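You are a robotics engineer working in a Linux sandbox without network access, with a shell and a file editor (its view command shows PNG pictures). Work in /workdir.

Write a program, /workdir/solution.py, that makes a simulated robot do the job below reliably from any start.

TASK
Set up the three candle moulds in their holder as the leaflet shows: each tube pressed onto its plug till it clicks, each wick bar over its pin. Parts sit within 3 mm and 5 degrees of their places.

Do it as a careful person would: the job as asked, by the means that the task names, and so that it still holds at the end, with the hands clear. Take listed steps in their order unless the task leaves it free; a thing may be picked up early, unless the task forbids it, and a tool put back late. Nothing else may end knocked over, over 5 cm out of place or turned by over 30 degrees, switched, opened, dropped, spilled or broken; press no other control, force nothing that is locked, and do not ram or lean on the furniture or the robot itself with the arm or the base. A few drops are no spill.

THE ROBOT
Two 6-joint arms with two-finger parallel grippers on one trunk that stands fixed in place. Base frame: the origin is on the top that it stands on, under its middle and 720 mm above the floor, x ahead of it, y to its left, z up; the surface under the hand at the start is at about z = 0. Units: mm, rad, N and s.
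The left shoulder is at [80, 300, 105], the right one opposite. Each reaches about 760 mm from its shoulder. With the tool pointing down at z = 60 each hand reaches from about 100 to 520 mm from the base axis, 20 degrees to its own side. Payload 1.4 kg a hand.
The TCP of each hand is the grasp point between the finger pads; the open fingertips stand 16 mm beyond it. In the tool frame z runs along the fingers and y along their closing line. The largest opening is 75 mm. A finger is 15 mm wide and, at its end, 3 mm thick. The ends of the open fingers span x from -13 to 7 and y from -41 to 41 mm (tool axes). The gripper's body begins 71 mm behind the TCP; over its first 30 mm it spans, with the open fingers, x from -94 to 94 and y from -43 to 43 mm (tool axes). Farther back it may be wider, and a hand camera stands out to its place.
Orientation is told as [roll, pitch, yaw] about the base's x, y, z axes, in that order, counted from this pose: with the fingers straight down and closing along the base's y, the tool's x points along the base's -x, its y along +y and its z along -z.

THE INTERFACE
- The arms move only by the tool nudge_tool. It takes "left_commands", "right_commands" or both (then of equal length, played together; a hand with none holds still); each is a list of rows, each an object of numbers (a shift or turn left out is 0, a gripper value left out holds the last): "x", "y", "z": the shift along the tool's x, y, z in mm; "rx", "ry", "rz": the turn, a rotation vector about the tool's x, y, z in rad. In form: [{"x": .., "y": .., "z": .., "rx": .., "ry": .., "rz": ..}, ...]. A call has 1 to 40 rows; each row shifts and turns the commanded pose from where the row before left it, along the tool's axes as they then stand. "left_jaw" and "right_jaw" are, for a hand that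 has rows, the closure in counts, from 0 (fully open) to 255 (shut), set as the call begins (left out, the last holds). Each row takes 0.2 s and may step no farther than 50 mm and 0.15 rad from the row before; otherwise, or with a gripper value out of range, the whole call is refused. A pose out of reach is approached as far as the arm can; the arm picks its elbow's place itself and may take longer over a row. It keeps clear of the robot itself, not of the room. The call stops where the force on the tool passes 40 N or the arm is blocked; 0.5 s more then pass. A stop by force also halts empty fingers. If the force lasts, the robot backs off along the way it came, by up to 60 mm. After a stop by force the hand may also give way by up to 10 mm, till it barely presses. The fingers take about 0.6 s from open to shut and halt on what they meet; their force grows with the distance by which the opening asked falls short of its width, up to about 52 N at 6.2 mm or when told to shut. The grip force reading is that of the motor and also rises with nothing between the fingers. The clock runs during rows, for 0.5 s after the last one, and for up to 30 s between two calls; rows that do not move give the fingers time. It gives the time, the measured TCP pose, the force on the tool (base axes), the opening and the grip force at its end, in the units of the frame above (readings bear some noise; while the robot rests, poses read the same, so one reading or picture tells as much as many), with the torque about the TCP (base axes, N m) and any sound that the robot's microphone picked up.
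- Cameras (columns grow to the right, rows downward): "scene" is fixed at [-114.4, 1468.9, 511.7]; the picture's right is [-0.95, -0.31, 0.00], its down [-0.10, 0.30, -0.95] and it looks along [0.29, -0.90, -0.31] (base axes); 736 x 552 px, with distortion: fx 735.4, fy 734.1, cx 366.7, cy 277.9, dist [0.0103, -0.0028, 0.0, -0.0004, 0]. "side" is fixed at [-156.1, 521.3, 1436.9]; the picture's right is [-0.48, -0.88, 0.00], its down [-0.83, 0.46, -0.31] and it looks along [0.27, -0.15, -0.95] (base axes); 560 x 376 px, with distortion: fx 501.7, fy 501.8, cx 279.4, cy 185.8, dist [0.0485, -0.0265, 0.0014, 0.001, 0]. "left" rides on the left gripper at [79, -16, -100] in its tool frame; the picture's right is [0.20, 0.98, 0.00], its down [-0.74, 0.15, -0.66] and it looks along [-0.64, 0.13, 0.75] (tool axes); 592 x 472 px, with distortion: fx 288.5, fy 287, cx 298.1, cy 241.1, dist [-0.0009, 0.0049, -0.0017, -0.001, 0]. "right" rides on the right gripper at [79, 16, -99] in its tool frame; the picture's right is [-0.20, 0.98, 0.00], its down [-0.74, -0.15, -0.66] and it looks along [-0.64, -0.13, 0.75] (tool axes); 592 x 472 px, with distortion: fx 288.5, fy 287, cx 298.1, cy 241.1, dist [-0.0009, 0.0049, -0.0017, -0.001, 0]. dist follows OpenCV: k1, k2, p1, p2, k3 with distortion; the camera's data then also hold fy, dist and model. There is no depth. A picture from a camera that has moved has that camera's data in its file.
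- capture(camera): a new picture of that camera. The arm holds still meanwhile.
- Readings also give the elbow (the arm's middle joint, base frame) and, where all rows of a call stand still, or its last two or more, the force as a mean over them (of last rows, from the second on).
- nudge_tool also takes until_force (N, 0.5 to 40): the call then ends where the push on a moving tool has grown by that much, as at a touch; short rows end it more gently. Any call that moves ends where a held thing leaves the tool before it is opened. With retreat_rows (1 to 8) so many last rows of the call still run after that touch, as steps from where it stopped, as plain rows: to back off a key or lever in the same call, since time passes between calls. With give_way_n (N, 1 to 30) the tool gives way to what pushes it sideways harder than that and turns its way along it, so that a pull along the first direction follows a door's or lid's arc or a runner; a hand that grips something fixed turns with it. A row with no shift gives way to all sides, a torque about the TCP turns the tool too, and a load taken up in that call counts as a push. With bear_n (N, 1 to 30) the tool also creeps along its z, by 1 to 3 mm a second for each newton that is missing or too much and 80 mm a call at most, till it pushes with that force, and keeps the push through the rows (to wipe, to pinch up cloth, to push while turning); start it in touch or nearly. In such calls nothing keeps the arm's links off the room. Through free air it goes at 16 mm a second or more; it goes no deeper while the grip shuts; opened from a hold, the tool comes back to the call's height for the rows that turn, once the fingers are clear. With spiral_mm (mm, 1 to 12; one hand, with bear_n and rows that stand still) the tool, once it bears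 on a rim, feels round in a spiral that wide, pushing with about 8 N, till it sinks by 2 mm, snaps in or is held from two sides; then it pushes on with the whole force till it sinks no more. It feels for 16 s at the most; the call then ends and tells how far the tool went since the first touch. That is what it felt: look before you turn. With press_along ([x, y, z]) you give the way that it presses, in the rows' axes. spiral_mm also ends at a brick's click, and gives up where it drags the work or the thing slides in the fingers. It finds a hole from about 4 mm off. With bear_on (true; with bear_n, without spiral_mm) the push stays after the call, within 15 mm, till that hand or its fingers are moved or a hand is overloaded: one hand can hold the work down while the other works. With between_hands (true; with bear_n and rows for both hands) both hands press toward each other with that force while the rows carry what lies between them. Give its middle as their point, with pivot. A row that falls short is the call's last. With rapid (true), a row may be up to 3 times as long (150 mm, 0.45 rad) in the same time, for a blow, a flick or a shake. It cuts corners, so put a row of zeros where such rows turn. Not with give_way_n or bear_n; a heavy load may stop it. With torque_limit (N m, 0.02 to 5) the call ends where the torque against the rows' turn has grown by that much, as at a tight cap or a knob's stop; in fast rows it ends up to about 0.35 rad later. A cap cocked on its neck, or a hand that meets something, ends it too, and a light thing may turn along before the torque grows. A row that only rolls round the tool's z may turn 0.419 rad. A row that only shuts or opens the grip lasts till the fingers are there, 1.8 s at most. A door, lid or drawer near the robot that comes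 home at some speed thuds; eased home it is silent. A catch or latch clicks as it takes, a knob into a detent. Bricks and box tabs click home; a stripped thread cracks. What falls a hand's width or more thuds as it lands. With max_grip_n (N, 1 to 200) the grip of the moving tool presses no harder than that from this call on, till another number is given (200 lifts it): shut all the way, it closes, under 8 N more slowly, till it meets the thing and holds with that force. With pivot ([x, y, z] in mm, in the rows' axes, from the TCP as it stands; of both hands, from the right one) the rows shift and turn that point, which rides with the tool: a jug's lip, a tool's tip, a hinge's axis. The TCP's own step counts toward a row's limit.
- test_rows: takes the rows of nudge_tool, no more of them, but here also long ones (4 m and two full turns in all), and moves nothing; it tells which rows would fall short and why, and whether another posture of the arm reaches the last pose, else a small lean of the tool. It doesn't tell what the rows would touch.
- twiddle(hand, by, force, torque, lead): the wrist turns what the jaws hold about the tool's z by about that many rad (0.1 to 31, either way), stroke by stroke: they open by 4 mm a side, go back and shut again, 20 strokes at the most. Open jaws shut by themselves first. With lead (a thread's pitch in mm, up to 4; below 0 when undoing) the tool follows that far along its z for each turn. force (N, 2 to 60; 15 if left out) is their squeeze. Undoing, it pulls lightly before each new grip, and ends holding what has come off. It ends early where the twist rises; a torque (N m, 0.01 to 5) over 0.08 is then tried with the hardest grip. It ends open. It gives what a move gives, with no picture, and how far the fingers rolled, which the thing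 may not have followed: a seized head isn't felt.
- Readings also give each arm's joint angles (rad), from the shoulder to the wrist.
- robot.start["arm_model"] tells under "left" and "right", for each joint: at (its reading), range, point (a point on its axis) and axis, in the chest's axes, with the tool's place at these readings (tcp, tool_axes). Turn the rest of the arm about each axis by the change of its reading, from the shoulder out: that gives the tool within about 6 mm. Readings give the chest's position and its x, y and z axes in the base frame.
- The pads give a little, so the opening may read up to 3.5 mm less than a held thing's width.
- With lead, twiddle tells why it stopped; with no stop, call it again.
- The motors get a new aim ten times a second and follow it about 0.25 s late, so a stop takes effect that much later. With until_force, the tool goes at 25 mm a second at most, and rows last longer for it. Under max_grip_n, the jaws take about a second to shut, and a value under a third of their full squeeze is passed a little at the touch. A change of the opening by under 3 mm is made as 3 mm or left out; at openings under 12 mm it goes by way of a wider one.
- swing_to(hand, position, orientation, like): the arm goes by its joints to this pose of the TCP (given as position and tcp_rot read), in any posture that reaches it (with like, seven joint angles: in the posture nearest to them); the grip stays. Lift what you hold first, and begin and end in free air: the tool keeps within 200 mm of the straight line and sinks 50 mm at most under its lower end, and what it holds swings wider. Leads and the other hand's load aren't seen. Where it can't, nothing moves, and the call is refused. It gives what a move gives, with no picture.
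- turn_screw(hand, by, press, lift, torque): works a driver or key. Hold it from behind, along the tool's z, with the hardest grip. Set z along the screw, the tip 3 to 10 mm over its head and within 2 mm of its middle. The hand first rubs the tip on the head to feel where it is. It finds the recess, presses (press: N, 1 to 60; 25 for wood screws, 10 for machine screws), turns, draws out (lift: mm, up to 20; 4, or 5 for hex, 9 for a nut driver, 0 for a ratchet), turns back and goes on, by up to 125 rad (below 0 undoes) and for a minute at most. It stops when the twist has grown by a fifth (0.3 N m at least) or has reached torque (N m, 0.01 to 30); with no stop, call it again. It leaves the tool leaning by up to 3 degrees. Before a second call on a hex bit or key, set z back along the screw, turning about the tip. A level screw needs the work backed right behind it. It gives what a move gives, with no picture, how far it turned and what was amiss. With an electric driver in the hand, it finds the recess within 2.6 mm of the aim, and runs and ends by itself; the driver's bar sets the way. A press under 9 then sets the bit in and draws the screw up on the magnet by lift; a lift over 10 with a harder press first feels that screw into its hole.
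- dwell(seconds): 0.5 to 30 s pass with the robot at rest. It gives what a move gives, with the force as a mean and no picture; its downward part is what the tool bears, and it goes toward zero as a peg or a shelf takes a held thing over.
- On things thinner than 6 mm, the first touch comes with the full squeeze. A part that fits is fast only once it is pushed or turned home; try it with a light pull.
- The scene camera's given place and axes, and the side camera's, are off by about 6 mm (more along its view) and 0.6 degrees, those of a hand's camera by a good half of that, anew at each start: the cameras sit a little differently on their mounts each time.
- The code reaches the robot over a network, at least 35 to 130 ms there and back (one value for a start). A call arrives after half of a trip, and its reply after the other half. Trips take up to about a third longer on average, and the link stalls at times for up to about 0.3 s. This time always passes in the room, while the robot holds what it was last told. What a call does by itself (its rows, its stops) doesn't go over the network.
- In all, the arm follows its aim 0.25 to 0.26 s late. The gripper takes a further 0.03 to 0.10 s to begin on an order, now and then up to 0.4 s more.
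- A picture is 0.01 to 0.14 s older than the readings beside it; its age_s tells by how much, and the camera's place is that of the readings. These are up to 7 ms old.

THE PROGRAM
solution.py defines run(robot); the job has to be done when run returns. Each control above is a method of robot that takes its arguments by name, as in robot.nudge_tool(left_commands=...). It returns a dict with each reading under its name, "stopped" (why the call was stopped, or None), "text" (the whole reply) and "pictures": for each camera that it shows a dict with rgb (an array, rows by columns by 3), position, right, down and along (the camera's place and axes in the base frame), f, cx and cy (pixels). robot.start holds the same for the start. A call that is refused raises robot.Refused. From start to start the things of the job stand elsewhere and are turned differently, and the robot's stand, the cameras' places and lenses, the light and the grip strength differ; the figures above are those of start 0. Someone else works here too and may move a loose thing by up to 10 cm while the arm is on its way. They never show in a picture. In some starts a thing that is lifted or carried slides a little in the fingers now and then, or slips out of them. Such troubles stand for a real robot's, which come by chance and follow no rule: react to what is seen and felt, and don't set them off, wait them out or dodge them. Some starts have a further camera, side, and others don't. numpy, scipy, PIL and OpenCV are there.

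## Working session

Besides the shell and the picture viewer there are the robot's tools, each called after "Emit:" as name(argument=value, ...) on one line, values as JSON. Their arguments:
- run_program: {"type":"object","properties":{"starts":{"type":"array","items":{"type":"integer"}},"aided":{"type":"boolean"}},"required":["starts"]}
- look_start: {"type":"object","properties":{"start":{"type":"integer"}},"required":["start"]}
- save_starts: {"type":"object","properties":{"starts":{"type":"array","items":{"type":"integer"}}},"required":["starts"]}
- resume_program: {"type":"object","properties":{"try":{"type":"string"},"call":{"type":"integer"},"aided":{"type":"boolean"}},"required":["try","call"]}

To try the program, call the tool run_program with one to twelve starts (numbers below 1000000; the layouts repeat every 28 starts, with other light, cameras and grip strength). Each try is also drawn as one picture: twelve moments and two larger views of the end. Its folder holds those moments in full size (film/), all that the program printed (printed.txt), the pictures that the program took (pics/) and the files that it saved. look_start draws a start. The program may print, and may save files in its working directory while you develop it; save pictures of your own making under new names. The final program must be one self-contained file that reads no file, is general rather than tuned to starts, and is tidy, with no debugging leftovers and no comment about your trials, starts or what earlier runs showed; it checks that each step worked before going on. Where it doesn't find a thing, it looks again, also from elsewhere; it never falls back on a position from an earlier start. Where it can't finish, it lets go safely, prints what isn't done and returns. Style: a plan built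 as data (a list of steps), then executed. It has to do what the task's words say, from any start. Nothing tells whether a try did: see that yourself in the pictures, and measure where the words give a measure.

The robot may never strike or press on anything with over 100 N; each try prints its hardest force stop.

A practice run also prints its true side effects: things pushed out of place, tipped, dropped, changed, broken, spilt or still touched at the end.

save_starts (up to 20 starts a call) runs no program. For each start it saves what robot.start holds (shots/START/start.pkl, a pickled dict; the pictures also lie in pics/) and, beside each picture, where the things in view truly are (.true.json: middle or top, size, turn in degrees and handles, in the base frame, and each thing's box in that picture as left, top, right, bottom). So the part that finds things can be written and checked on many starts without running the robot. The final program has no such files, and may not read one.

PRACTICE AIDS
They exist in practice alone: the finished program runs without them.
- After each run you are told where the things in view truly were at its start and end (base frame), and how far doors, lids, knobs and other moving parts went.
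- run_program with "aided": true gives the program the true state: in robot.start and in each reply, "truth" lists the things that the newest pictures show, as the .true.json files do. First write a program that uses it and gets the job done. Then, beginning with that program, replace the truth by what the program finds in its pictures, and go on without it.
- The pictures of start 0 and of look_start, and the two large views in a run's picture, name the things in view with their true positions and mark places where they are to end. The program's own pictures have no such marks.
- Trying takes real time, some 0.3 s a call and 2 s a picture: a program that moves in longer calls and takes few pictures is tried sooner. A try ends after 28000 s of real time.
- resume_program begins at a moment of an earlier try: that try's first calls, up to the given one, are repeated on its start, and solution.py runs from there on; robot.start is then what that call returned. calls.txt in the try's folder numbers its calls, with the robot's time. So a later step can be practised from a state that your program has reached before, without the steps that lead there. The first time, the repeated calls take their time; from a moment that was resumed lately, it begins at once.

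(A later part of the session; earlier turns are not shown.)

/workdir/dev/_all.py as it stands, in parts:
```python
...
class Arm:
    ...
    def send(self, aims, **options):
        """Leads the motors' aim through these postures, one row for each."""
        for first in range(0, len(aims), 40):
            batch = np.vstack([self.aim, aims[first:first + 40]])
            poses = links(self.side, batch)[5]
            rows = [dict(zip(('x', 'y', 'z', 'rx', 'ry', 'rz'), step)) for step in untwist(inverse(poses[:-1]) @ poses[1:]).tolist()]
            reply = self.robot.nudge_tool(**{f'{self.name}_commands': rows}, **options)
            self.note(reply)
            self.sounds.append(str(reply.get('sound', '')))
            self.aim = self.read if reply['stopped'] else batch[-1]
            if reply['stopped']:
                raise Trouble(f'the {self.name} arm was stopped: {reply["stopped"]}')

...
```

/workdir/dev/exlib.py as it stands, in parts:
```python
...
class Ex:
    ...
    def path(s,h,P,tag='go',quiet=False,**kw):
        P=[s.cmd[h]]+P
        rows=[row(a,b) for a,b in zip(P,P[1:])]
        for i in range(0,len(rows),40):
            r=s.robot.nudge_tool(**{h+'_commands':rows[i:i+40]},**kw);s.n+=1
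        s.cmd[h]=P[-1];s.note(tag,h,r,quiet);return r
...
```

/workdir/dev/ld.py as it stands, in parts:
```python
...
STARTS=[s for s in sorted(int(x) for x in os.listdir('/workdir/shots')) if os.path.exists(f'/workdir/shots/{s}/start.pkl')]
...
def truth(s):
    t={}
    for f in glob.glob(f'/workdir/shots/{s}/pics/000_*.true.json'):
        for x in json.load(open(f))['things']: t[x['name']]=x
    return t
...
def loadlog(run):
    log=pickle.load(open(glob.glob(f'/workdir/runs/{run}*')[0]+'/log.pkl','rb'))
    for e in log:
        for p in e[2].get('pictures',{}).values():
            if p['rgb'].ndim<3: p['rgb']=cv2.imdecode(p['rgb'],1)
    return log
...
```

```bash
cd /workdir; cat src/g_survey.py dev/ld.py dev/rec.py dev/x1.py dev/mk.sh
```

```text
# ---------------------------------------------------------------- finding things, and calibrating on them

Sighting = namedtuple('Sighting', 'shot in_camera whitening')
LOOSE = [25, 25, 20, .08, .08, .08]


class Survey:
    """Finds the things.  The fingers show how each camera is mounted, and the holder how each arm is bent."""

    def __init__(self, scene):
        self.scene, self.shots, self.sightings, self.mounts = scene, [], [], {}

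    def rise(self, arm):
        """Straight up, clear of any pin between the fingers, and then back over the arm's own foot."""
        start = arm.tool
        heading = turn(Z, -arm.side * arm.read[0])
        high = shift(z=225 - start[Z, 3]) @ start
        high[:3, :3] = (heading @ turn(Y, -22 * DEG) @ inverse(heading) @ start)[:3, :3]
        arm.go_straight(high, 25.)
        arm.go_straight(self.perch(arm, arm.read[0]), 30.)

    @staticmethod
    def perch(arm, swing):
        return shift(ARM_BASE[X], arm.side * ARM_BASE[Y]) @ turn(Z, -arm.side * swing) @ shift(190, 0, 250) @ turn(Y, -22 * DEG) @ DOWN

    def look_from(self, arm, joints):
        self.scene.travel(arm, joints, 25.)
        self.shots.append(self.scene.shoot(arm))
        return self.shots[-1]

    def fit_mount(self, arm):
        """Fits the outline of the fingers to the arm's pictures."""
        shots = [shot for shot in self.shots if shot.arm is arm]
        tools = [shot.tool for shot in shots]
        outlines = [apply(tool, finger_outline(shot.opening)) for shot, tool in zip(shots, tools)]
        brightness = [np.log(cv2.GaussianBlur(shot.rgb, (0, 0), 1).mean(2, dtype=np.float32) + 12) for shot in shots]

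        def mount(motion):
            for shot, tool in zip(shots, tools):
                shot.pose = tool @ camera_mount(arm.side) @ twist(motion)

        def contrast(offset):
            mount(np.r_[offset, 0, 0, 0])
            total = 0
            for shot, outline, image in zip(shots, outlines, brightness):
                pixels = shot.project(outline)
                across = 2 * unit(pixels[:, 1] - pixels[:, 0]) @ [[0, 1], [-1, 0]]
                total += np.minimum(np.abs(np.diff(sample(image, pixels[:, 0] + [across, -across]), axis=0)), .5).sum()
            return total

        def residual(motion):
            mount(motion)
            return np.concatenate([np.sum((shot.project(outline[found, 0]) - pixels) * normal, 1)
                                   for shot, outline, (found, pixels, normal) in zip(shots, outlines, edges)]) / .6

        sideways = np.arange(-9, 9.1, 1.5)
        motion = np.r_[max(itertools.product(sideways, sideways, range(-18, 19, 4)), key=contrast), 0, 0, 0]
        for reach in (5, 3, 2):
            mount(motion)
            edges = [shot.find_edges(outline, reach) for shot, outline in zip(shots, outlines)]
            motion, information = least_squares(residual, motion, ERROR_SPREAD[12:], reach / 2.5)
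        self.mounts[arm] = motion, np.linalg.cholesky(information / len(shots) + 1e-6 * np.eye(6)).T
        arm.errors[12:] = motion
        for shot in shots:
            shot.place()

    def find_furniture(self):
        """Places the holder, the leaflet and, beyond the table's long edges, walls to keep away from."""
        scene = self.scene
        if not self.sightings:
            score, pose = best_place(self.shots, HOLDER_PROBES, np.arange(0, 180, 5) * DEG)
            scene.holder.pose = pose if score > 1 else None
        score, pose = best_place(self.shots, LEAFLET_PROBES, np.arange(0, 360, 5) * DEG)
        scene.leaflet.pose = pose if score > .6 else None
        if scene.holder.pose is not None:
            table = (colour_map(self.shots, TABLE, 0.)[0] > .6).astype(np.uint8)
            patches = cv2.connectedComponents(cv2.morphologyEx(table, cv2.MORPH_OPEN, np.ones((9, 9))))[1]
            cells = MAP[patches == 1 + np.argmax(np.bincount(patches.ravel())[1:])]
            near, far = np.percentile((cells - scene.holder.pose[:2, 3]) @ scene.holder.pose[:2, Y], [.3, 99.7])
            scene.walls = [box((-2e3, y, -1e3), (2e3, y + 500, 2e3)).at(scene.holder.pose) for y in (near - 530, far + 30)]

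    def sight_holder(self, shot):
        """Fits the holder in a hand's picture and keeps the result for the calibration."""
        scene, holder = self.scene, self.scene.holder
        pose = holder.pose
        known = sum(sighting.shot.arm is shot.arm for sighting in self.sightings)
        if shot.shows(apply(pose, holder.edges(None)[:, 0])).mean() < .5:
            return False
        for spread in (1, .4) if known < 3 else (.4,):
            wobble = scene.random.normal(size=(30, 6)) * [0, 0, 14, .05, .05, .05] * spread
            overlap, pose = shot.overlap(holder, np.r_[[pose], pose @ twist(wobble)], shot.free, 90 * spread)
        flips = [np.eye(4)] + ([] if self.sightings else [shift(-10) @ turn(Z, np.pi)])
        fit, flip = max(((shot.fit(holder, pose @ flip, LOOSE, scene.solids([holder]), reaches=(10, 7, 4, 2, 2)), flip)
                         for flip in flips), key=lambda each: each[0].count)
        if overlap < .6 or fit.support < .6 or fit.count < 110:
            return False
        holder.pose = holder.pose @ flip
        self.note_sighting(shot, fit)
        return True

    def note_sighting(self, shot, fit):
        origins, axes = joint_axes(shot.arm.side, links(shot.arm.side, shot.read))
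        play = np.c_[np.cross(axes, fit.pose[:3, 3] - origins), axes].T * PLAY
        covariance = inverse(fit.information + np.diag(np.power(LOOSE, -2.))) + play @ play.T + np.diag([.04] * 3 + [1e-7] * 3)
        self.sightings.append(Sighting(shot, inverse(shot.pose) @ fit.pose, inverse(np.linalg.cholesky(covariance))))
        self.calibrate()

    def calibrate(self):
        """Solves for both arms' errors and the holder's place, so that all sightings agree."""
        arms, holder = self.scene.arms, self.scene.holder
        before = holder.pose

        def unpack(x):
            return x[:36].reshape(2, 18), shift(x[36], x[37]) @ before @ turn(Z, x[38])

        def residual(x):
            errors, pose = unpack(x)
            rows = []
            for arm, error in zip(arms, errors):
                motion, whitening = self.mounts[arm]
                rows.append(whitening @ (error[12:] - motion))
                own = [sighting for sighting in self.sightings if sighting.shot.arm is arm]
                if own:
                    seen = arm.camera(np.array([each.shot.read for each in own]), error) @ [each.in_camera for each in own]
                    misses = np.c_[seen[:, :3, 3] - pose[:3, 3], untwist(seen @ inverse(pose))[:, 3:]]
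                    rows += [each.whitening @ miss for each, miss in zip(own, misses)]
            return np.concatenate(rows)

        x, spread = np.r_[arms[0].errors, arms[1].errors, 0, 0, 0], np.r_[ERROR_SPREAD, ERROR_SPREAD, 60, 60, .2]
        for softness in (30, 2.5):
            x = least_squares(residual, x, spread, softness, 2)[0]
        (arms[0].errors, arms[1].errors), holder.pose = unpack(x)
        self.misfit = residual(x)

    def view_cells(self, arm, joints, points):
        """For each posture, how well the hand's camera would see each of these places (0 to 1)."""
        shot = next(shot for shot in self.shots[::-1] if shot.arm is arm)
        gripper = Shot.__new__(Shot)
        gripper.__dict__.update(shot.__dict__, unobstructed=np.pad(np.ones(np.subtract(shot.free.shape, 24), np.uint8), 12))
        gripper.place()
        cameras = links(arm.side, joints)[5] @ arm.mount()
        offsets = points - cameras[:, None, :3, 3]
        seen = sample(gripper.free, shot.project(apply(shot.pose @ inverse(cameras), points)))
        return seen * ramp(length(offsets), 760, 420) * ramp(-unit(offsets)[..., Z], .35, .65)

    def lookouts(self, arm):
        scene = self.scene
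        joints = scene.postures(arm, 2500)
        joints = joints[(joints[:, 1] < 30 * DEG) & (links(arm.side, joints)[5][:, Z, 3] > 190)]
        return joints[scene.clearance(arm, joints, arm.opening) > 35]

    def study_holder(self, arm):
        """Looks at the holder from postures that differ as much as they can."""
        tried = []
        for _ in range(12):
            if sum(sighting.shot.arm is arm for sighting in self.sightings) >= 6:
                return
            joints = self.lookouts(arm)
            worth = self.view_cells(arm, joints, apply(self.scene.holder.pose, self.scene.holder.edges(None)[::8, 0])).mean(1) ** 4
            used = np.array(tried + [shot.read for shot in self.shots if shot.arm is arm])
            tried.append(joints[np.argmax(worth * length((joints[:, None] - used) * [1, 1, 1, 1, 1.2, .5]).min(1))])
            try:
                self.sight_holder(self.look_from(arm, tried[-1]))
            except Trouble as trouble:
                print(trouble)
        raise Trouble(f'the {arm.name} hand does not see the holder well enough')

    def look_further(self, arm, views):
        """Looks at those reachable parts of the table that have been seen least."""
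        cells = np.dstack([MAP, 0 * MAP[..., 0]])[::8, ::8].reshape(-1, 3)
        gaps = np.min([solid.distance(cells) for solid in self.scene.walls + self.scene.solids()], 0)
        wanted = (gaps > 10) & (length(cells - ARM_BASE * (1, arm.side, 0)) < 780)
        wanted &= colour_map(self.shots, WOOD, 0.)[0][::8, ::8].ravel() < .9
        for _ in range(views):
            seen = colour_map([shot for shot in self.shots if shot.arm], TABLE, 0.)[1][::8, ::8].ravel()[wanted]
            joints = self.lookouts(arm)
            gain = self.view_cells(arm, joints, cells[wanted]) @ np.exp(-seen / .2)
            self.look_from(arm, joints[np.argmax(gain)])

    def park(self, arm):
        joints = joints_for(arm.side, self.perch(arm, np.arange(-60, 31, 10) * DEG))
        self.scene.travel(arm, joints[np.argmax(self.scene.clearance(arm, joints, arm.opening) > 45)])

    def begin(self):
        scene = self.scene
        for arm in scene.arms:
            self.shots.append(scene.shoot(arm))
            self.rise(arm)
        self.shots += [scene.shoot(name) for name in scene.robot.start['pictures'] if name not in SIDES]
        for arm in scene.arms:
            for swing in (70, 35, 0):
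                self.look_from(arm, joints_for(arm.side, self.perch(arm, swing * DEG)))
            self.fit_mount(arm)
        self.find_furniture()
        for arm in scene.arms:
            for shot in [shot for shot in self.shots if shot.arm is arm]:
                shot.place()
                self.sight_holder(shot)
            self.study_holder(arm)
            for shot in self.shots:
                if shot.arm:
                    shot.place()
            self.find_furniture()
            self.look_further(arm, 4)
            self.park(arm)


import glob,os,pickle,json,sys,time
_src=''.join(open(f).read() for f in sorted(glob.glob('/workdir/src/*.py')))
open('/workdir/dev/_all.py','w').write(_src)
import _all as S
from _all import *
np.set_printoptions(precision=2,suppress=True,linewidth=180)
STARTS=[s for s in sorted(int(x) for x in os.listdir('/workdir/shots')) if os.path.exists(f'/workdir/shots/{s}/start.pkl')]
def start(s): return pickle.load(open(f'/workdir/shots/{s}/start.pkl','rb'))
def truth(s):
    t={}
    for f in glob.glob(f'/workdir/shots/{s}/pics/000_*.true.json'):
        for x in json.load(open(f))['things']: t[x['name']]=x
    return t
def save(f,im): cv2.imwrite(f,np.ascontiguousarray(im[...,::-1]))
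def sheet(ims,cols,w=None):
    ims=list(ims)
    if w: ims=[cv2.resize(i,(w,int(i.shape[0]*w/i.shape[1])),interpolation=cv2.INTER_AREA if w<i.shape[1] else cv2.INTER_CUBIC) for i in ims]
    H=max(i.shape[0] for i in ims);W=max(i.shape[1] for i in ims)
    ims=[cv2.copyMakeBorder(i,0,H-i.shape[0],0,W-i.shape[1],0) for i in ims]
    while len(ims)%cols: ims.append(np.zeros_like(ims[0]))
    return np.vstack([np.hstack(ims[i:i+cols]) for i in range(0,len(ims),cols)])
def label(im,t):
    im=np.ascontiguousarray(im);cv2.putText(im,str(t),(3,16),0,.55,(0,0,0),3);cv2.putText(im,str(t),(3,16),0,.55,(255,255,0),1);return im
def loadlog(run):
    log=pickle.load(open(glob.glob(f'/workdir/runs/{run}*')[0]+'/log.pkl','rb'))
    for e in log:
        for p in e[2].get('pictures',{}).values():
            if p['rgb'].ndim<3: p['rgb']=cv2.imdecode(p['rgb'],1)
    return log
class End(BaseException): pass
class Replay:
    class Refused(Exception): pass
    def __init__(s,run,stop=10**9): s.log=loadlog(run);s.start=s.log[0][2];s.i=0;s.stop=stop;s.truth=s.start.get('truth')
    def __getattr__(s,name):
        def call(**kw):
            s.i+=1
            if s.i>=min(len(s.log),s.stop): raise End()
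            n,k,r=s.log[s.i]
            if n!=name or set(k)!=set(kw): print('replay diverged at',s.i,n,list(k),name,list(kw));raise End()
            return r
        return call
def overlay(shot,items,k=2,mask=True):
    im=cv2.resize(shot.rgb,None,fx=k,fy=k,interpolation=cv2.INTER_CUBIC)
    if mask: cv2.drawContours(im,[c*k for c in cv2.findContours(shot.free,cv2.RETR_LIST,cv2.CHAIN_APPROX_NONE)[0]],-1,(0,0,255),1)
    for thing,pose,*rest in items:
        sm=shot.visible_edges(thing,pose,rest[0] if rest else ())
        for u in shot.project(apply(pose,sm[:,0])): cv2.circle(im,tuple(np.round((u+.5)*k-.5).astype(int).tolist()),1 if k>1 else 0,(0,255,255),-1)
    return im
# ---- development only: records every call
import pickle as _pickle, traceback as _tb, time as _time
np.set_printoptions(precision=2, suppress=True, linewidth=180)
class Recorder:
    def __init__(s, robot): s.robot, s.start, s.Refused, s.log, s.truth = robot, robot.start, robot.Refused, [('start', {}, robot.start)], robot.start.get('truth')
    def __getattr__(s, name):
        def call(**kw):
            r = getattr(s.robot, name)(**kw); s.log.append((name, kw, r))
            if r.get('truth'): s.truth = r['truth']
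            if r.get('stopped'): print('   [call %d stopped: %s]' % (len(s.log) - 1, r['text'][:300]))
            return r
        return call
def recorded(body):
    def run(robot):
        rec = Recorder(robot); t = _time.process_time()
        try: body(rec)
        except Exception: print(_tb.format_exc())
        print('calls', len(rec.log), 'cpu', round(_time.process_time() - t))
        for e in rec.log:
            for p in e[2].get('pictures', {}).values(): p['rgb'] = cv2.imencode('.png', p['rgb'])[1]
        _pickle.dump(rec.log, open('log.pkl', 'wb'))
    return run
def body(robot):
    scene=Scene(robot);sv=Survey(scene)
    try: sv.begin()
    finally:
        for a in scene.arms: print(a.name,'off',a.errors[:6]/DEG,'sag',a.errors[6:12]/DEG,'mount',a.errors[12:15],a.errors[15:]/DEG,'fing',sv.mounts[a][0][:3],'lag',a.lag.ravel()/DEG)
        print('holder',untwist(scene.holder.pose),'leaflet',untwist(scene.leaflet.pose),'n',len(sv.sightings),len(sv.shots),'misfit',np.sqrt(np.mean(sv.misfit**2)),abs(sv.misfit).max())
        print('walls',[(inverse(scene.holder.pose)@w.pose)[1,3] for w in scene.walls])
run=recorded(body)
#!/bin/sh
cd /workdir; cat src/*.py dev/rec.py dev/$1.py > solution.py; python3 -c "import ast;ast.parse(open('solution.py').read())"
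```

View /workdir/start0/pics/000_scene.png

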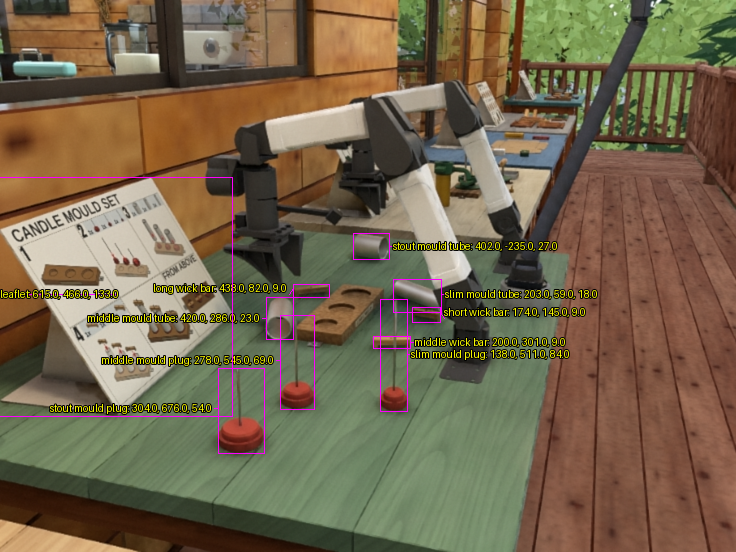

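```bash
cd /workdir; ls runs; cat runs/007*/printed.txt | head -60; python3 - <<'E'
import sys; sys.path.insert(0,'dev')
from ld import *
for s in STARTS:
    t=truth(s)
    print(s, '; '.join(f"{k.replace(' ','_')}:{[int(v) for v in (x.get('middle') or x.get('top'))]}" for k,x in sorted(t.items())))
E
```

```text
002_start1
004_start4
005_start4
006_start4
007_start4
008_start4
there is no free way for the right arm
there is no free way for the right arm
there is no free way for the right arm
there is no free way for the right arm
there is no free way for the right arm
there is no free way for the right arm
there is no free way for the right arm
there is no free way for the right arm
there is no free way for the right arm
there is no free way for the right arm
left off [-0.87 -0.39 -0.33  2.47  1.91  0.57] sag [ 0.   -0.01 -0.01  0.   -0.01  0.  ] mount [-0.84 -1.64 -7.42] [-0.28  0.22 -0.17] fing [-1.19 -1.64 -7.37] lag [-0.08 -0.52 -0.54 -0.81 -0.27 -0.2   0.36  1.01  0.98  0.19  0.66  0.57]
right off [ 2.04  0.34 -1.36 -0.59  1.05 -1.07] sag [ 0.    0.04 -0.01 -0.04  0.01 -0.  ] mount [-3.23 -0.97  2.69] [ 0.06 -0.16 -0.06] fing [-3.74 -0.98  2.69] lag [-0.46 -0.18 -0.46 -0.41 -0.13 -0.52  0.34  0.11  0.38  0.51  0.23  0.5 ]
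holder [365.89 196.82   0.     0.     0.     0.81] leaflet [700.   108.     0.    -0.    -0.    -2.18] n 10 20 misfit 0.9045060826979213 4.027105022925811
walls [np.float64(-725.9031576774419), np.float64(664.2846839733074)]
Traceback (most recent call last):
  File "solution.py", line 1045, in run
    try: body(rec)
         ~~~~^^^^^
  File "solution.py", line 1054, in body
    try: sv.begin()
         ~~~~~~~~^^
  File "solution.py", line 1021, in begin
    self.study_holder(arm)
    ~~~~~~~~~~~~~~~~~^^^^^
  File "solution.py", line 988, in study_holder
    raise Trouble(f'the {arm.name} hand does not see the holder well enough')
<run_path>.Trouble: the right hand does not see the holder well enough

calls 44 cpu 135Traceback (most recent call last):
  File "<stdin>", line 5, in <module>
  File "<stdin>", line 5, in <genexpr>
TypeError: 'NoneType' object is not iterable
```

```bash
cd /workdir; python3 - <<'E'
import sys; sys.path.insert(0,'dev')
from ld import *
t=truth(0)
for k,x in t.items(): print(k,x)
def pos(x):
    for k in x:
        if isinstance(x[k],list) and len(x[k])==3 and k!='size': return x[k]
for s in STARTS:
    t=truth(s)
    print(s, ' '.join(f"{k.replace(' mould','').replace(' wick','').replace(' ','')[:3]+k.split()[-1][0]}({int(pos(x)[0])},{int(pos(x)[1])})" for k,x in sorted(t.items(),key=lambda e:e[0].split()[-1])))
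E
```

```text
slim mould plug {'name': 'slim mould plug', 'centre': [138.0, 511.0, 84.0], 'size': [40.0, 40.0, 167.0], 'yaw': -177.0, 'tilt': 0, 'foot_top_z': [0.0, 167.0]}
short wick bar {'name': 'short wick bar', 'centre': [174.0, 145.0, 9.0], 'size': [54.0, 14.0, 17.0], 'yaw': -10.0, 'tilt': 0, 'foot_top_z': [0.0, 17.0]}
middle mould plug {'name': 'middle mould plug', 'centre': [278.0, 545.0, 69.0], 'size': [50.0, 50.0, 137.0], 'yaw': -50.0, 'tilt': 0, 'foot_top_z': [0.0, 137.0]}
middle wick bar {'name': 'middle wick bar', 'centre': [200.0, 301.0, 9.0], 'size': [64.0, 14.0, 17.0], 'yaw': -161.0, 'tilt': 0, 'foot_top_z': [0.0, 17.0]}
stout mould plug {'name': 'stout mould plug', 'centre': [304.0, 676.0, 54.0], 'size': [60.0, 60.0, 107.0], 'yaw': 160.0, 'tilt': 0, 'foot_top_z': [0.0, 107.0]}
long wick bar {'name': 'long wick bar', 'centre': [438.0, 82.0, 9.0], 'size': [74.0, 14.0, 17.0], 'yaw': 37.0, 'tilt': 0, 'foot_top_z': [0.0, 17.0], 'box': [-4, 138, 50, 194]}
slim mould tube {'name': 'slim mould tube', 'centre': [203.0, 59.0, 18.0], 'size': [35.0, 35.0, 130.0], 'yaw': 148.0, 'tilt': 90, 'foot_top_z': [0.0, 35.0]}
middle mould tube {'name': 'middle mould tube', 'centre': [420.0, 286.0, 23.0], 'size': [45.0, 45.0, 100.0], 'yaw': -69.0, 'tilt': 90, 'foot_top_z': [0.0, 45.0], 'box': [194, 134, 353, 222]}
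stout mould tube {'name': 'stout mould tube', 'centre': [402.0, -235.0, 27.0], 'size': [55.0, 55.0, 70.0], 'yaw': -11.0, 'tilt': 90, 'foot_top_z': [0.0, 55.0]}
leaflet {'name': 'leaflet', 'centre': [615.0, 466.0, 133.0], 'size': [420.0, 193.0, 265.0], 'yaw': -85.0, 'tilt': 0, 'foot_top_z': [0.0, 265.0], 'box': [200, 268, 600, 482]}
0 shob(174,145) midb(200,301) lonb(438,82) leal(615,466) slip(138,511) midp(278,545) stop(304,676) slit(203,59) midt(420,286) stot(402,-235)
1 shob(18,-122) midb(255,300) lonb(565,199) leal(742,40) slip(408,297) midp(591,427) stop(422,-31) slit(341,-164) midt(173,-80) stot(232,149)
2 shob(358,-44) midb(553,525) lonb(357,301) slip(261,201) midp(493,277) stop(666,435) slit(102,128) midt(-80,-126) stot(105,-53)
3 shob(489,64) midb(368,115) lonb(214,-141) leal(584,-352) slip(472,138) midp(691,-77) stop(481,-141) slit(118,-138) midt(344,-156) stot(263,180)
4 shob(85,123) midb(142,199) lonb(267,235) leal(703,111) slip(522,232) midp(692,373) stop(605,326) slit(399,119) midt(292,-6) stot(188,-89)
5 shob(107,-109) midb(445,473) lonb(393,23) leal(672,-8) slip(595,169) midp(701,258) stop(336,253) slit(185,27) midt(222,-118) stot(322,-62)
6 shob(351,-494) midb(178,-427) lonb(271,-21) leal(593,-114) slip(234,207) midp(183,123) stop(412,-123) slit(415,-297) midt(189,-269) stot(222,-654)
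7 shob(68,92) midb(389,88) lonb(421,160) leal(587,41) slip(503,221) midp(251,362) stop(537,295) slit(125,203) midt(75,-98) stot(226,5)
9 shob(555,111) midb(391,54) lonb(265,166) leal(671,-48) slip(510,301) midp(770,410) stop(368,299) slit(155,110) midt(465,59) stot(143,-165)
10 shob(291,2) midb(465,241) lonb(152,415) slip(239,341) midp(285,574) stop(292,459) slit(460,39) midt(196,159) stot(199,-190)
11 shob(102,-109) midb(292,164) lonb(445,386) leal(745,26) slip(558,224) midp(581,484) stop(678,335) slit(268,-164) midt(86,113) stot(384,-35)
12 shob(516,128) midb(447,317) lonb(442,27) leal(621,-15) slip(694,491) midp(485,480) stop(572,238) slit(382,-229) midt(276,-27) stot(128,85)
13 shob(133,-118) midb(566,345) lonb(620,279) leal(633,-25) slip(394,313) midp(529,458) stop(393,435) slit(276,-152) midt(403,29) stot(328,256)
14 shob(119,-142) midb(314,-29) lonb(387,-269) leal(591,-28) slip(139,-77) midp(240,82) stop(417,-181) slit(229,-583) midt(357,-604) stot(155,-447)
15 shob(380,-108) midb(268,343) lonb(392,-20) leal(746,50) slip(258,153) midp(707,483) stop(570,276) slit(136,16) midt(64,-113) stot(267,-180)
16 shob(376,55) midb(646,315) lonb(338,475) leal(639,49) slip(452,561) midp(542,305) stop(600,419) slit(141,161) midt(173,-78) stot(316,275)
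17 shob(204,-136) midb(127,-175) lonb(432,-353) leal(555,-40) slip(391,-230) midp(160,-6) stop(294,101) slit(314,-662) midt(312,-430) stot(193,-438)
18 shob(293,189) midb(527,92) lonb(526,222) leal(632,-250) slip(589,21) midp(780,195) stop(746,-38) slit(207,-205) midt(391,-96) stot(227,-56)
19 shob(389,-118) midb(480,147) lonb(227,258) leal(651,43) slip(577,505) midp(508,365) stop(336,317) slit(328,53) midt(348,-24) stot(0,-130)
20 shob(255,196) midb(303,366) lonb(412,23) leal(670,37) slip(577,179) midp(636,390) stop(589,315) slit(333,-65) midt(187,-7) stot(337,-208)
21 shob(343,-45) midb(231,195) lonb(457,126) leal(606,-13) slip(267,374) midp(465,285) stop(622,377) slit(247,-179) midt(299,-115) stot(110,-37)
22 shob(419,278) midb(137,133) lonb(160,-5) leal(653,-32) slip(623,441) midp(557,127) stop(544,286) slit(334,-77) midt(318,-204) stot(276,309)
23 shob(398,-42) midb(542,220) lonb(534,419) leal(683,61) slip(436,400) midp(360,351) stop(656,358) slit(159,188) midt(145,-16) stot(278,284)
24 shob(356,239) midb(408,307) lonb(493,94) leal(707,3) slip(634,216) midp(543,331) stop(334,497) slit(416,8) midt(232,169) stot(142,113)
25 shob(437,-33) midb(177,137) lonb(597,286) slip(526,72) midp(649,362) stop(437,311) slit(301,238) midt(301,-50) stot(217,41)
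26 shob(487,-8) midb(458,-119) lonb(149,-163) leal(589,-309) slip(461,103) midp(686,6) stop(255,-160) slit(94,120) midt(-110,84) stot(136,45)
27 shob(385,-315) midb(379,-71) lonb(106,-447) leal(576,30) slip(259,9) midp(169,-142) stop(198,150) slit(413,-425) midt(307,-581) stot(242,-435)
28 shob(174,145) midb(200,301) lonb(438,82) leal(615,466) slip(138,511) midp(278,545) stop(304,676) slit(203,59) midt(420,286) stot(402,-235)
29 shob(18,-122) midb(255,300) lonb(565,199) leal(742,40) slip(408,297) midp(591,427) stop(422,-31) slit(341,-164) midt(173,-80) stot(232,149)
36 shob(364,-180) midb(166,40) lonb(31,-152) leal(628,-276) slip(757,-38) midp(487,145) stop(633,120) slit(114,-79) midt(-72,-116) stot(227,-142)
```

```bash
cd /workdir; python3 - <<'E'
import sys; sys.path.insert(0,'dev')
from ld import *
log=loadlog('007')
for i,(n,k,r) in enumerate(log):
    if n=='nudge_tool' and ('reach' in r['text'] or i<4): print(i,repr(r['text'][:900]));print()
print(log[2][2].keys())
E
sed -n 1,12p runs/007*/calls.txt
```

```text
2 "clock: 2.3\nleft_position: [397.6, 295.6, 230.5]\nleft_tcp_rot: [-0.014, -0.363, 0.003]\nleft_ft_force: [-0.8, -1.0, -1.8]\nleft_torque: [-0.01, -0.01, 0.03]\nleft_opening: 75.0\nleft_gripper_force: 0.1\nleft_joint angles: [0.007, 0.168, 0.0, 1.213, 1.398, 1.562, 0.01]\nleft_elbow: [123.8, 299.9, 365.1]\nright_position: [395.8, -295.5, 119.1]\nright_tcp_rot: [0.008, 0.036, -0.005]\nright_ft_force: [-0.9, 0.2, 1.1]\nright_torque: [0.02, -0.01, 0.01]\nright_opening: 75.0\nright_gripper_force: 0.0\nright_joint angles: [0.009, 0.461, 0.0, 1.286, 1.431, 1.562, 0.012]\nright_elbow: [197.1, -299.3, 341.9]\nleft joints allow a turn about the tool's z of: [2.094, -2.094]\nchest position: [0.1, 0.2, 105.0]\nchest axes: [[1.0, 0.0, 0.0], [0.0, 1.0, 0.0], [0.0, 0.0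, 1.0]]"

3 "clock: 4.5\nleft_position: [250.2, 298.9, 255.2]\nleft_tcp_rot: [0.002, -0.416, -0.017]\nleft_ft_force: [0.8, 0.7, 1.5]\nleft_torque: [-0.07, -0.05, -0.02]\nleft_opening: 75.0\nleft_gripper_force: 0.0\nleft_joint angles: [0.007, -0.37, 0.0, 1.585, 1.511, 1.569, -0.01]\nleft_elbow: [-15.0, 300.0, 350.9]\nright_position: [395.8, -295.5, 119.1]\nright_tcp_rot: [0.008, 0.036, -0.005]\nright_ft_force: [-0.2, -0.5, 0.6]\nright_torque: [0.0, 0.0, 0.01]\nright_opening: 75.0\nright_gripper_force: 0.1\nright_joint angles: [0.007, 0.461, 0.0, 1.286, 1.431, 1.562, 0.012]\nright_elbow: [197.1, -299.3, 341.9]\nleft joints allow a turn about the tool's z of: [1.745, -1.745]\nchest position: [0.1, 0.2, 105.0]\nchest axes: [[1.0, 0.0, 0.0], [0.0, 1.0, 0.0], [0.0, 0.0, 1.0]]"

37 "clock: 86.3\nleft_position: [-117.7, -182.5, 404.3]\nleft_tcp_rot: [-0.948, 0.51, -0.327]\nleft_ft_force: [1.8, 7.4, -7.5]\nleft_torque: [-0.06, 0.01, 0.04]\nleft_opening: 75.0\nleft_gripper_force: 0.1\nleft_joint angles: [1.709, 0.452, 0.0, 0.635, 1.084, 1.126, 1.887]\nleft_elbow: [41.0, 166.0, 342.0]\nleft hand out of reach, approached as far as the arm can: row 19 (row 19: the arm would meet the other arm; short by 10.0 mm and 0.017 rad)\nright_position: [252.1, -300.0, 250.6]\nright_tcp_rot: [-0.005, -0.384, 0.002]\nright_ft_force: [0.2, 0.5, 0.8]\nright_torque: [-0.02, -0.02, -0.02]\nright_opening: 75.0\nright_gripper_force: 0.0\nright_joint angles: [0.003, -0.344, 0.0, 1.583, 1.518, 1.576, 0.003]\nright_elbow: [-9.1, -300.0, 354.1]\nleft joints allow a turn about the tool's z of: [0.175, 0.0]\nchest position: [0.1, 0.2, 105.0]\nchest axes: [[1.0, 0.0, 0.0], [0.0, 1.0, 0.0], [0.0, 0.0, 1.0]]"

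39 "clock: 87.6\nleft_position: [-44.1, -186.9, 391.4]\nleft_tcp_rot: [-0.913, 0.431, -0.202]\nleft_ft_force: [-1.0, 4.5, -7.2]\nleft_torque: [-0.05, 0.01, 0.03]\nleft_opening: 75.0\nleft_gripper_force: 0.1\nleft_joint angles: [1.562, 0.401, 0.0, 0.71, 1.115, 1.143, 1.787]\nleft_elbow: [60.9, 177.0, 348.1]\nleft hand out of reach, approached as far as the arm can: row 3 (row 3: the arm would meet the other arm; short by 4.0 mm and 0.0 rad)\nright_position: [252.1, -300.0, 250.6]\nright_tcp_rot: [-0.005, -0.384, 0.002]\nright_ft_force: [-1.1, 0.5, -0.3]\nright_torque: [-0.04, -0.02, -0.05]\nright_opening: 75.0\nright_gripper_force: 0.1\nright_joint angles: [0.003, -0.344, 0.0, 1.583, 1.518, 1.576, 0.002]\nright_elbow: [-9.1, -300.0, 354.1]\nleft joints allow a turn about the tool's z of: [0.349, 0.0]\nchest position: [0.1, 0.2, 105.0]\nchest axes: [[1.0, 0.0, 0.0], [0.0, 1.0, 0.0], [0.0, 0.0, 1.0]]"

dict_keys(['stopped', 'text', 'clock', 'left_position', 'left_tcp_rot', 'left_ft_force', 'left_torque', 'left_opening', 'left_gripper_force', 'left_joint angles', 'left_elbow', 'right_position', 'right_tcp_rot', 'right_ft_force', 'right_torque', 'right_opening', 'right_gripper_force', 'right_joint angles', 'right_elbow', "left joints allow a turn about the tool's z of", 'chest position', 'chest axes', 'pictures'])
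1 0.1 s capture
2 2.3 s nudge_tool
3 4.5 s nudge_tool
4 4.7 s capture
5 6.9 s nudge_tool
6 9.1 s nudge_tool
7 9.2 s capture
8 9.4 s capture
9 13.0 s nudge_tool
10 13.1 s capture
11 15.6 s nudge_tool
12 15.7 s capture
```

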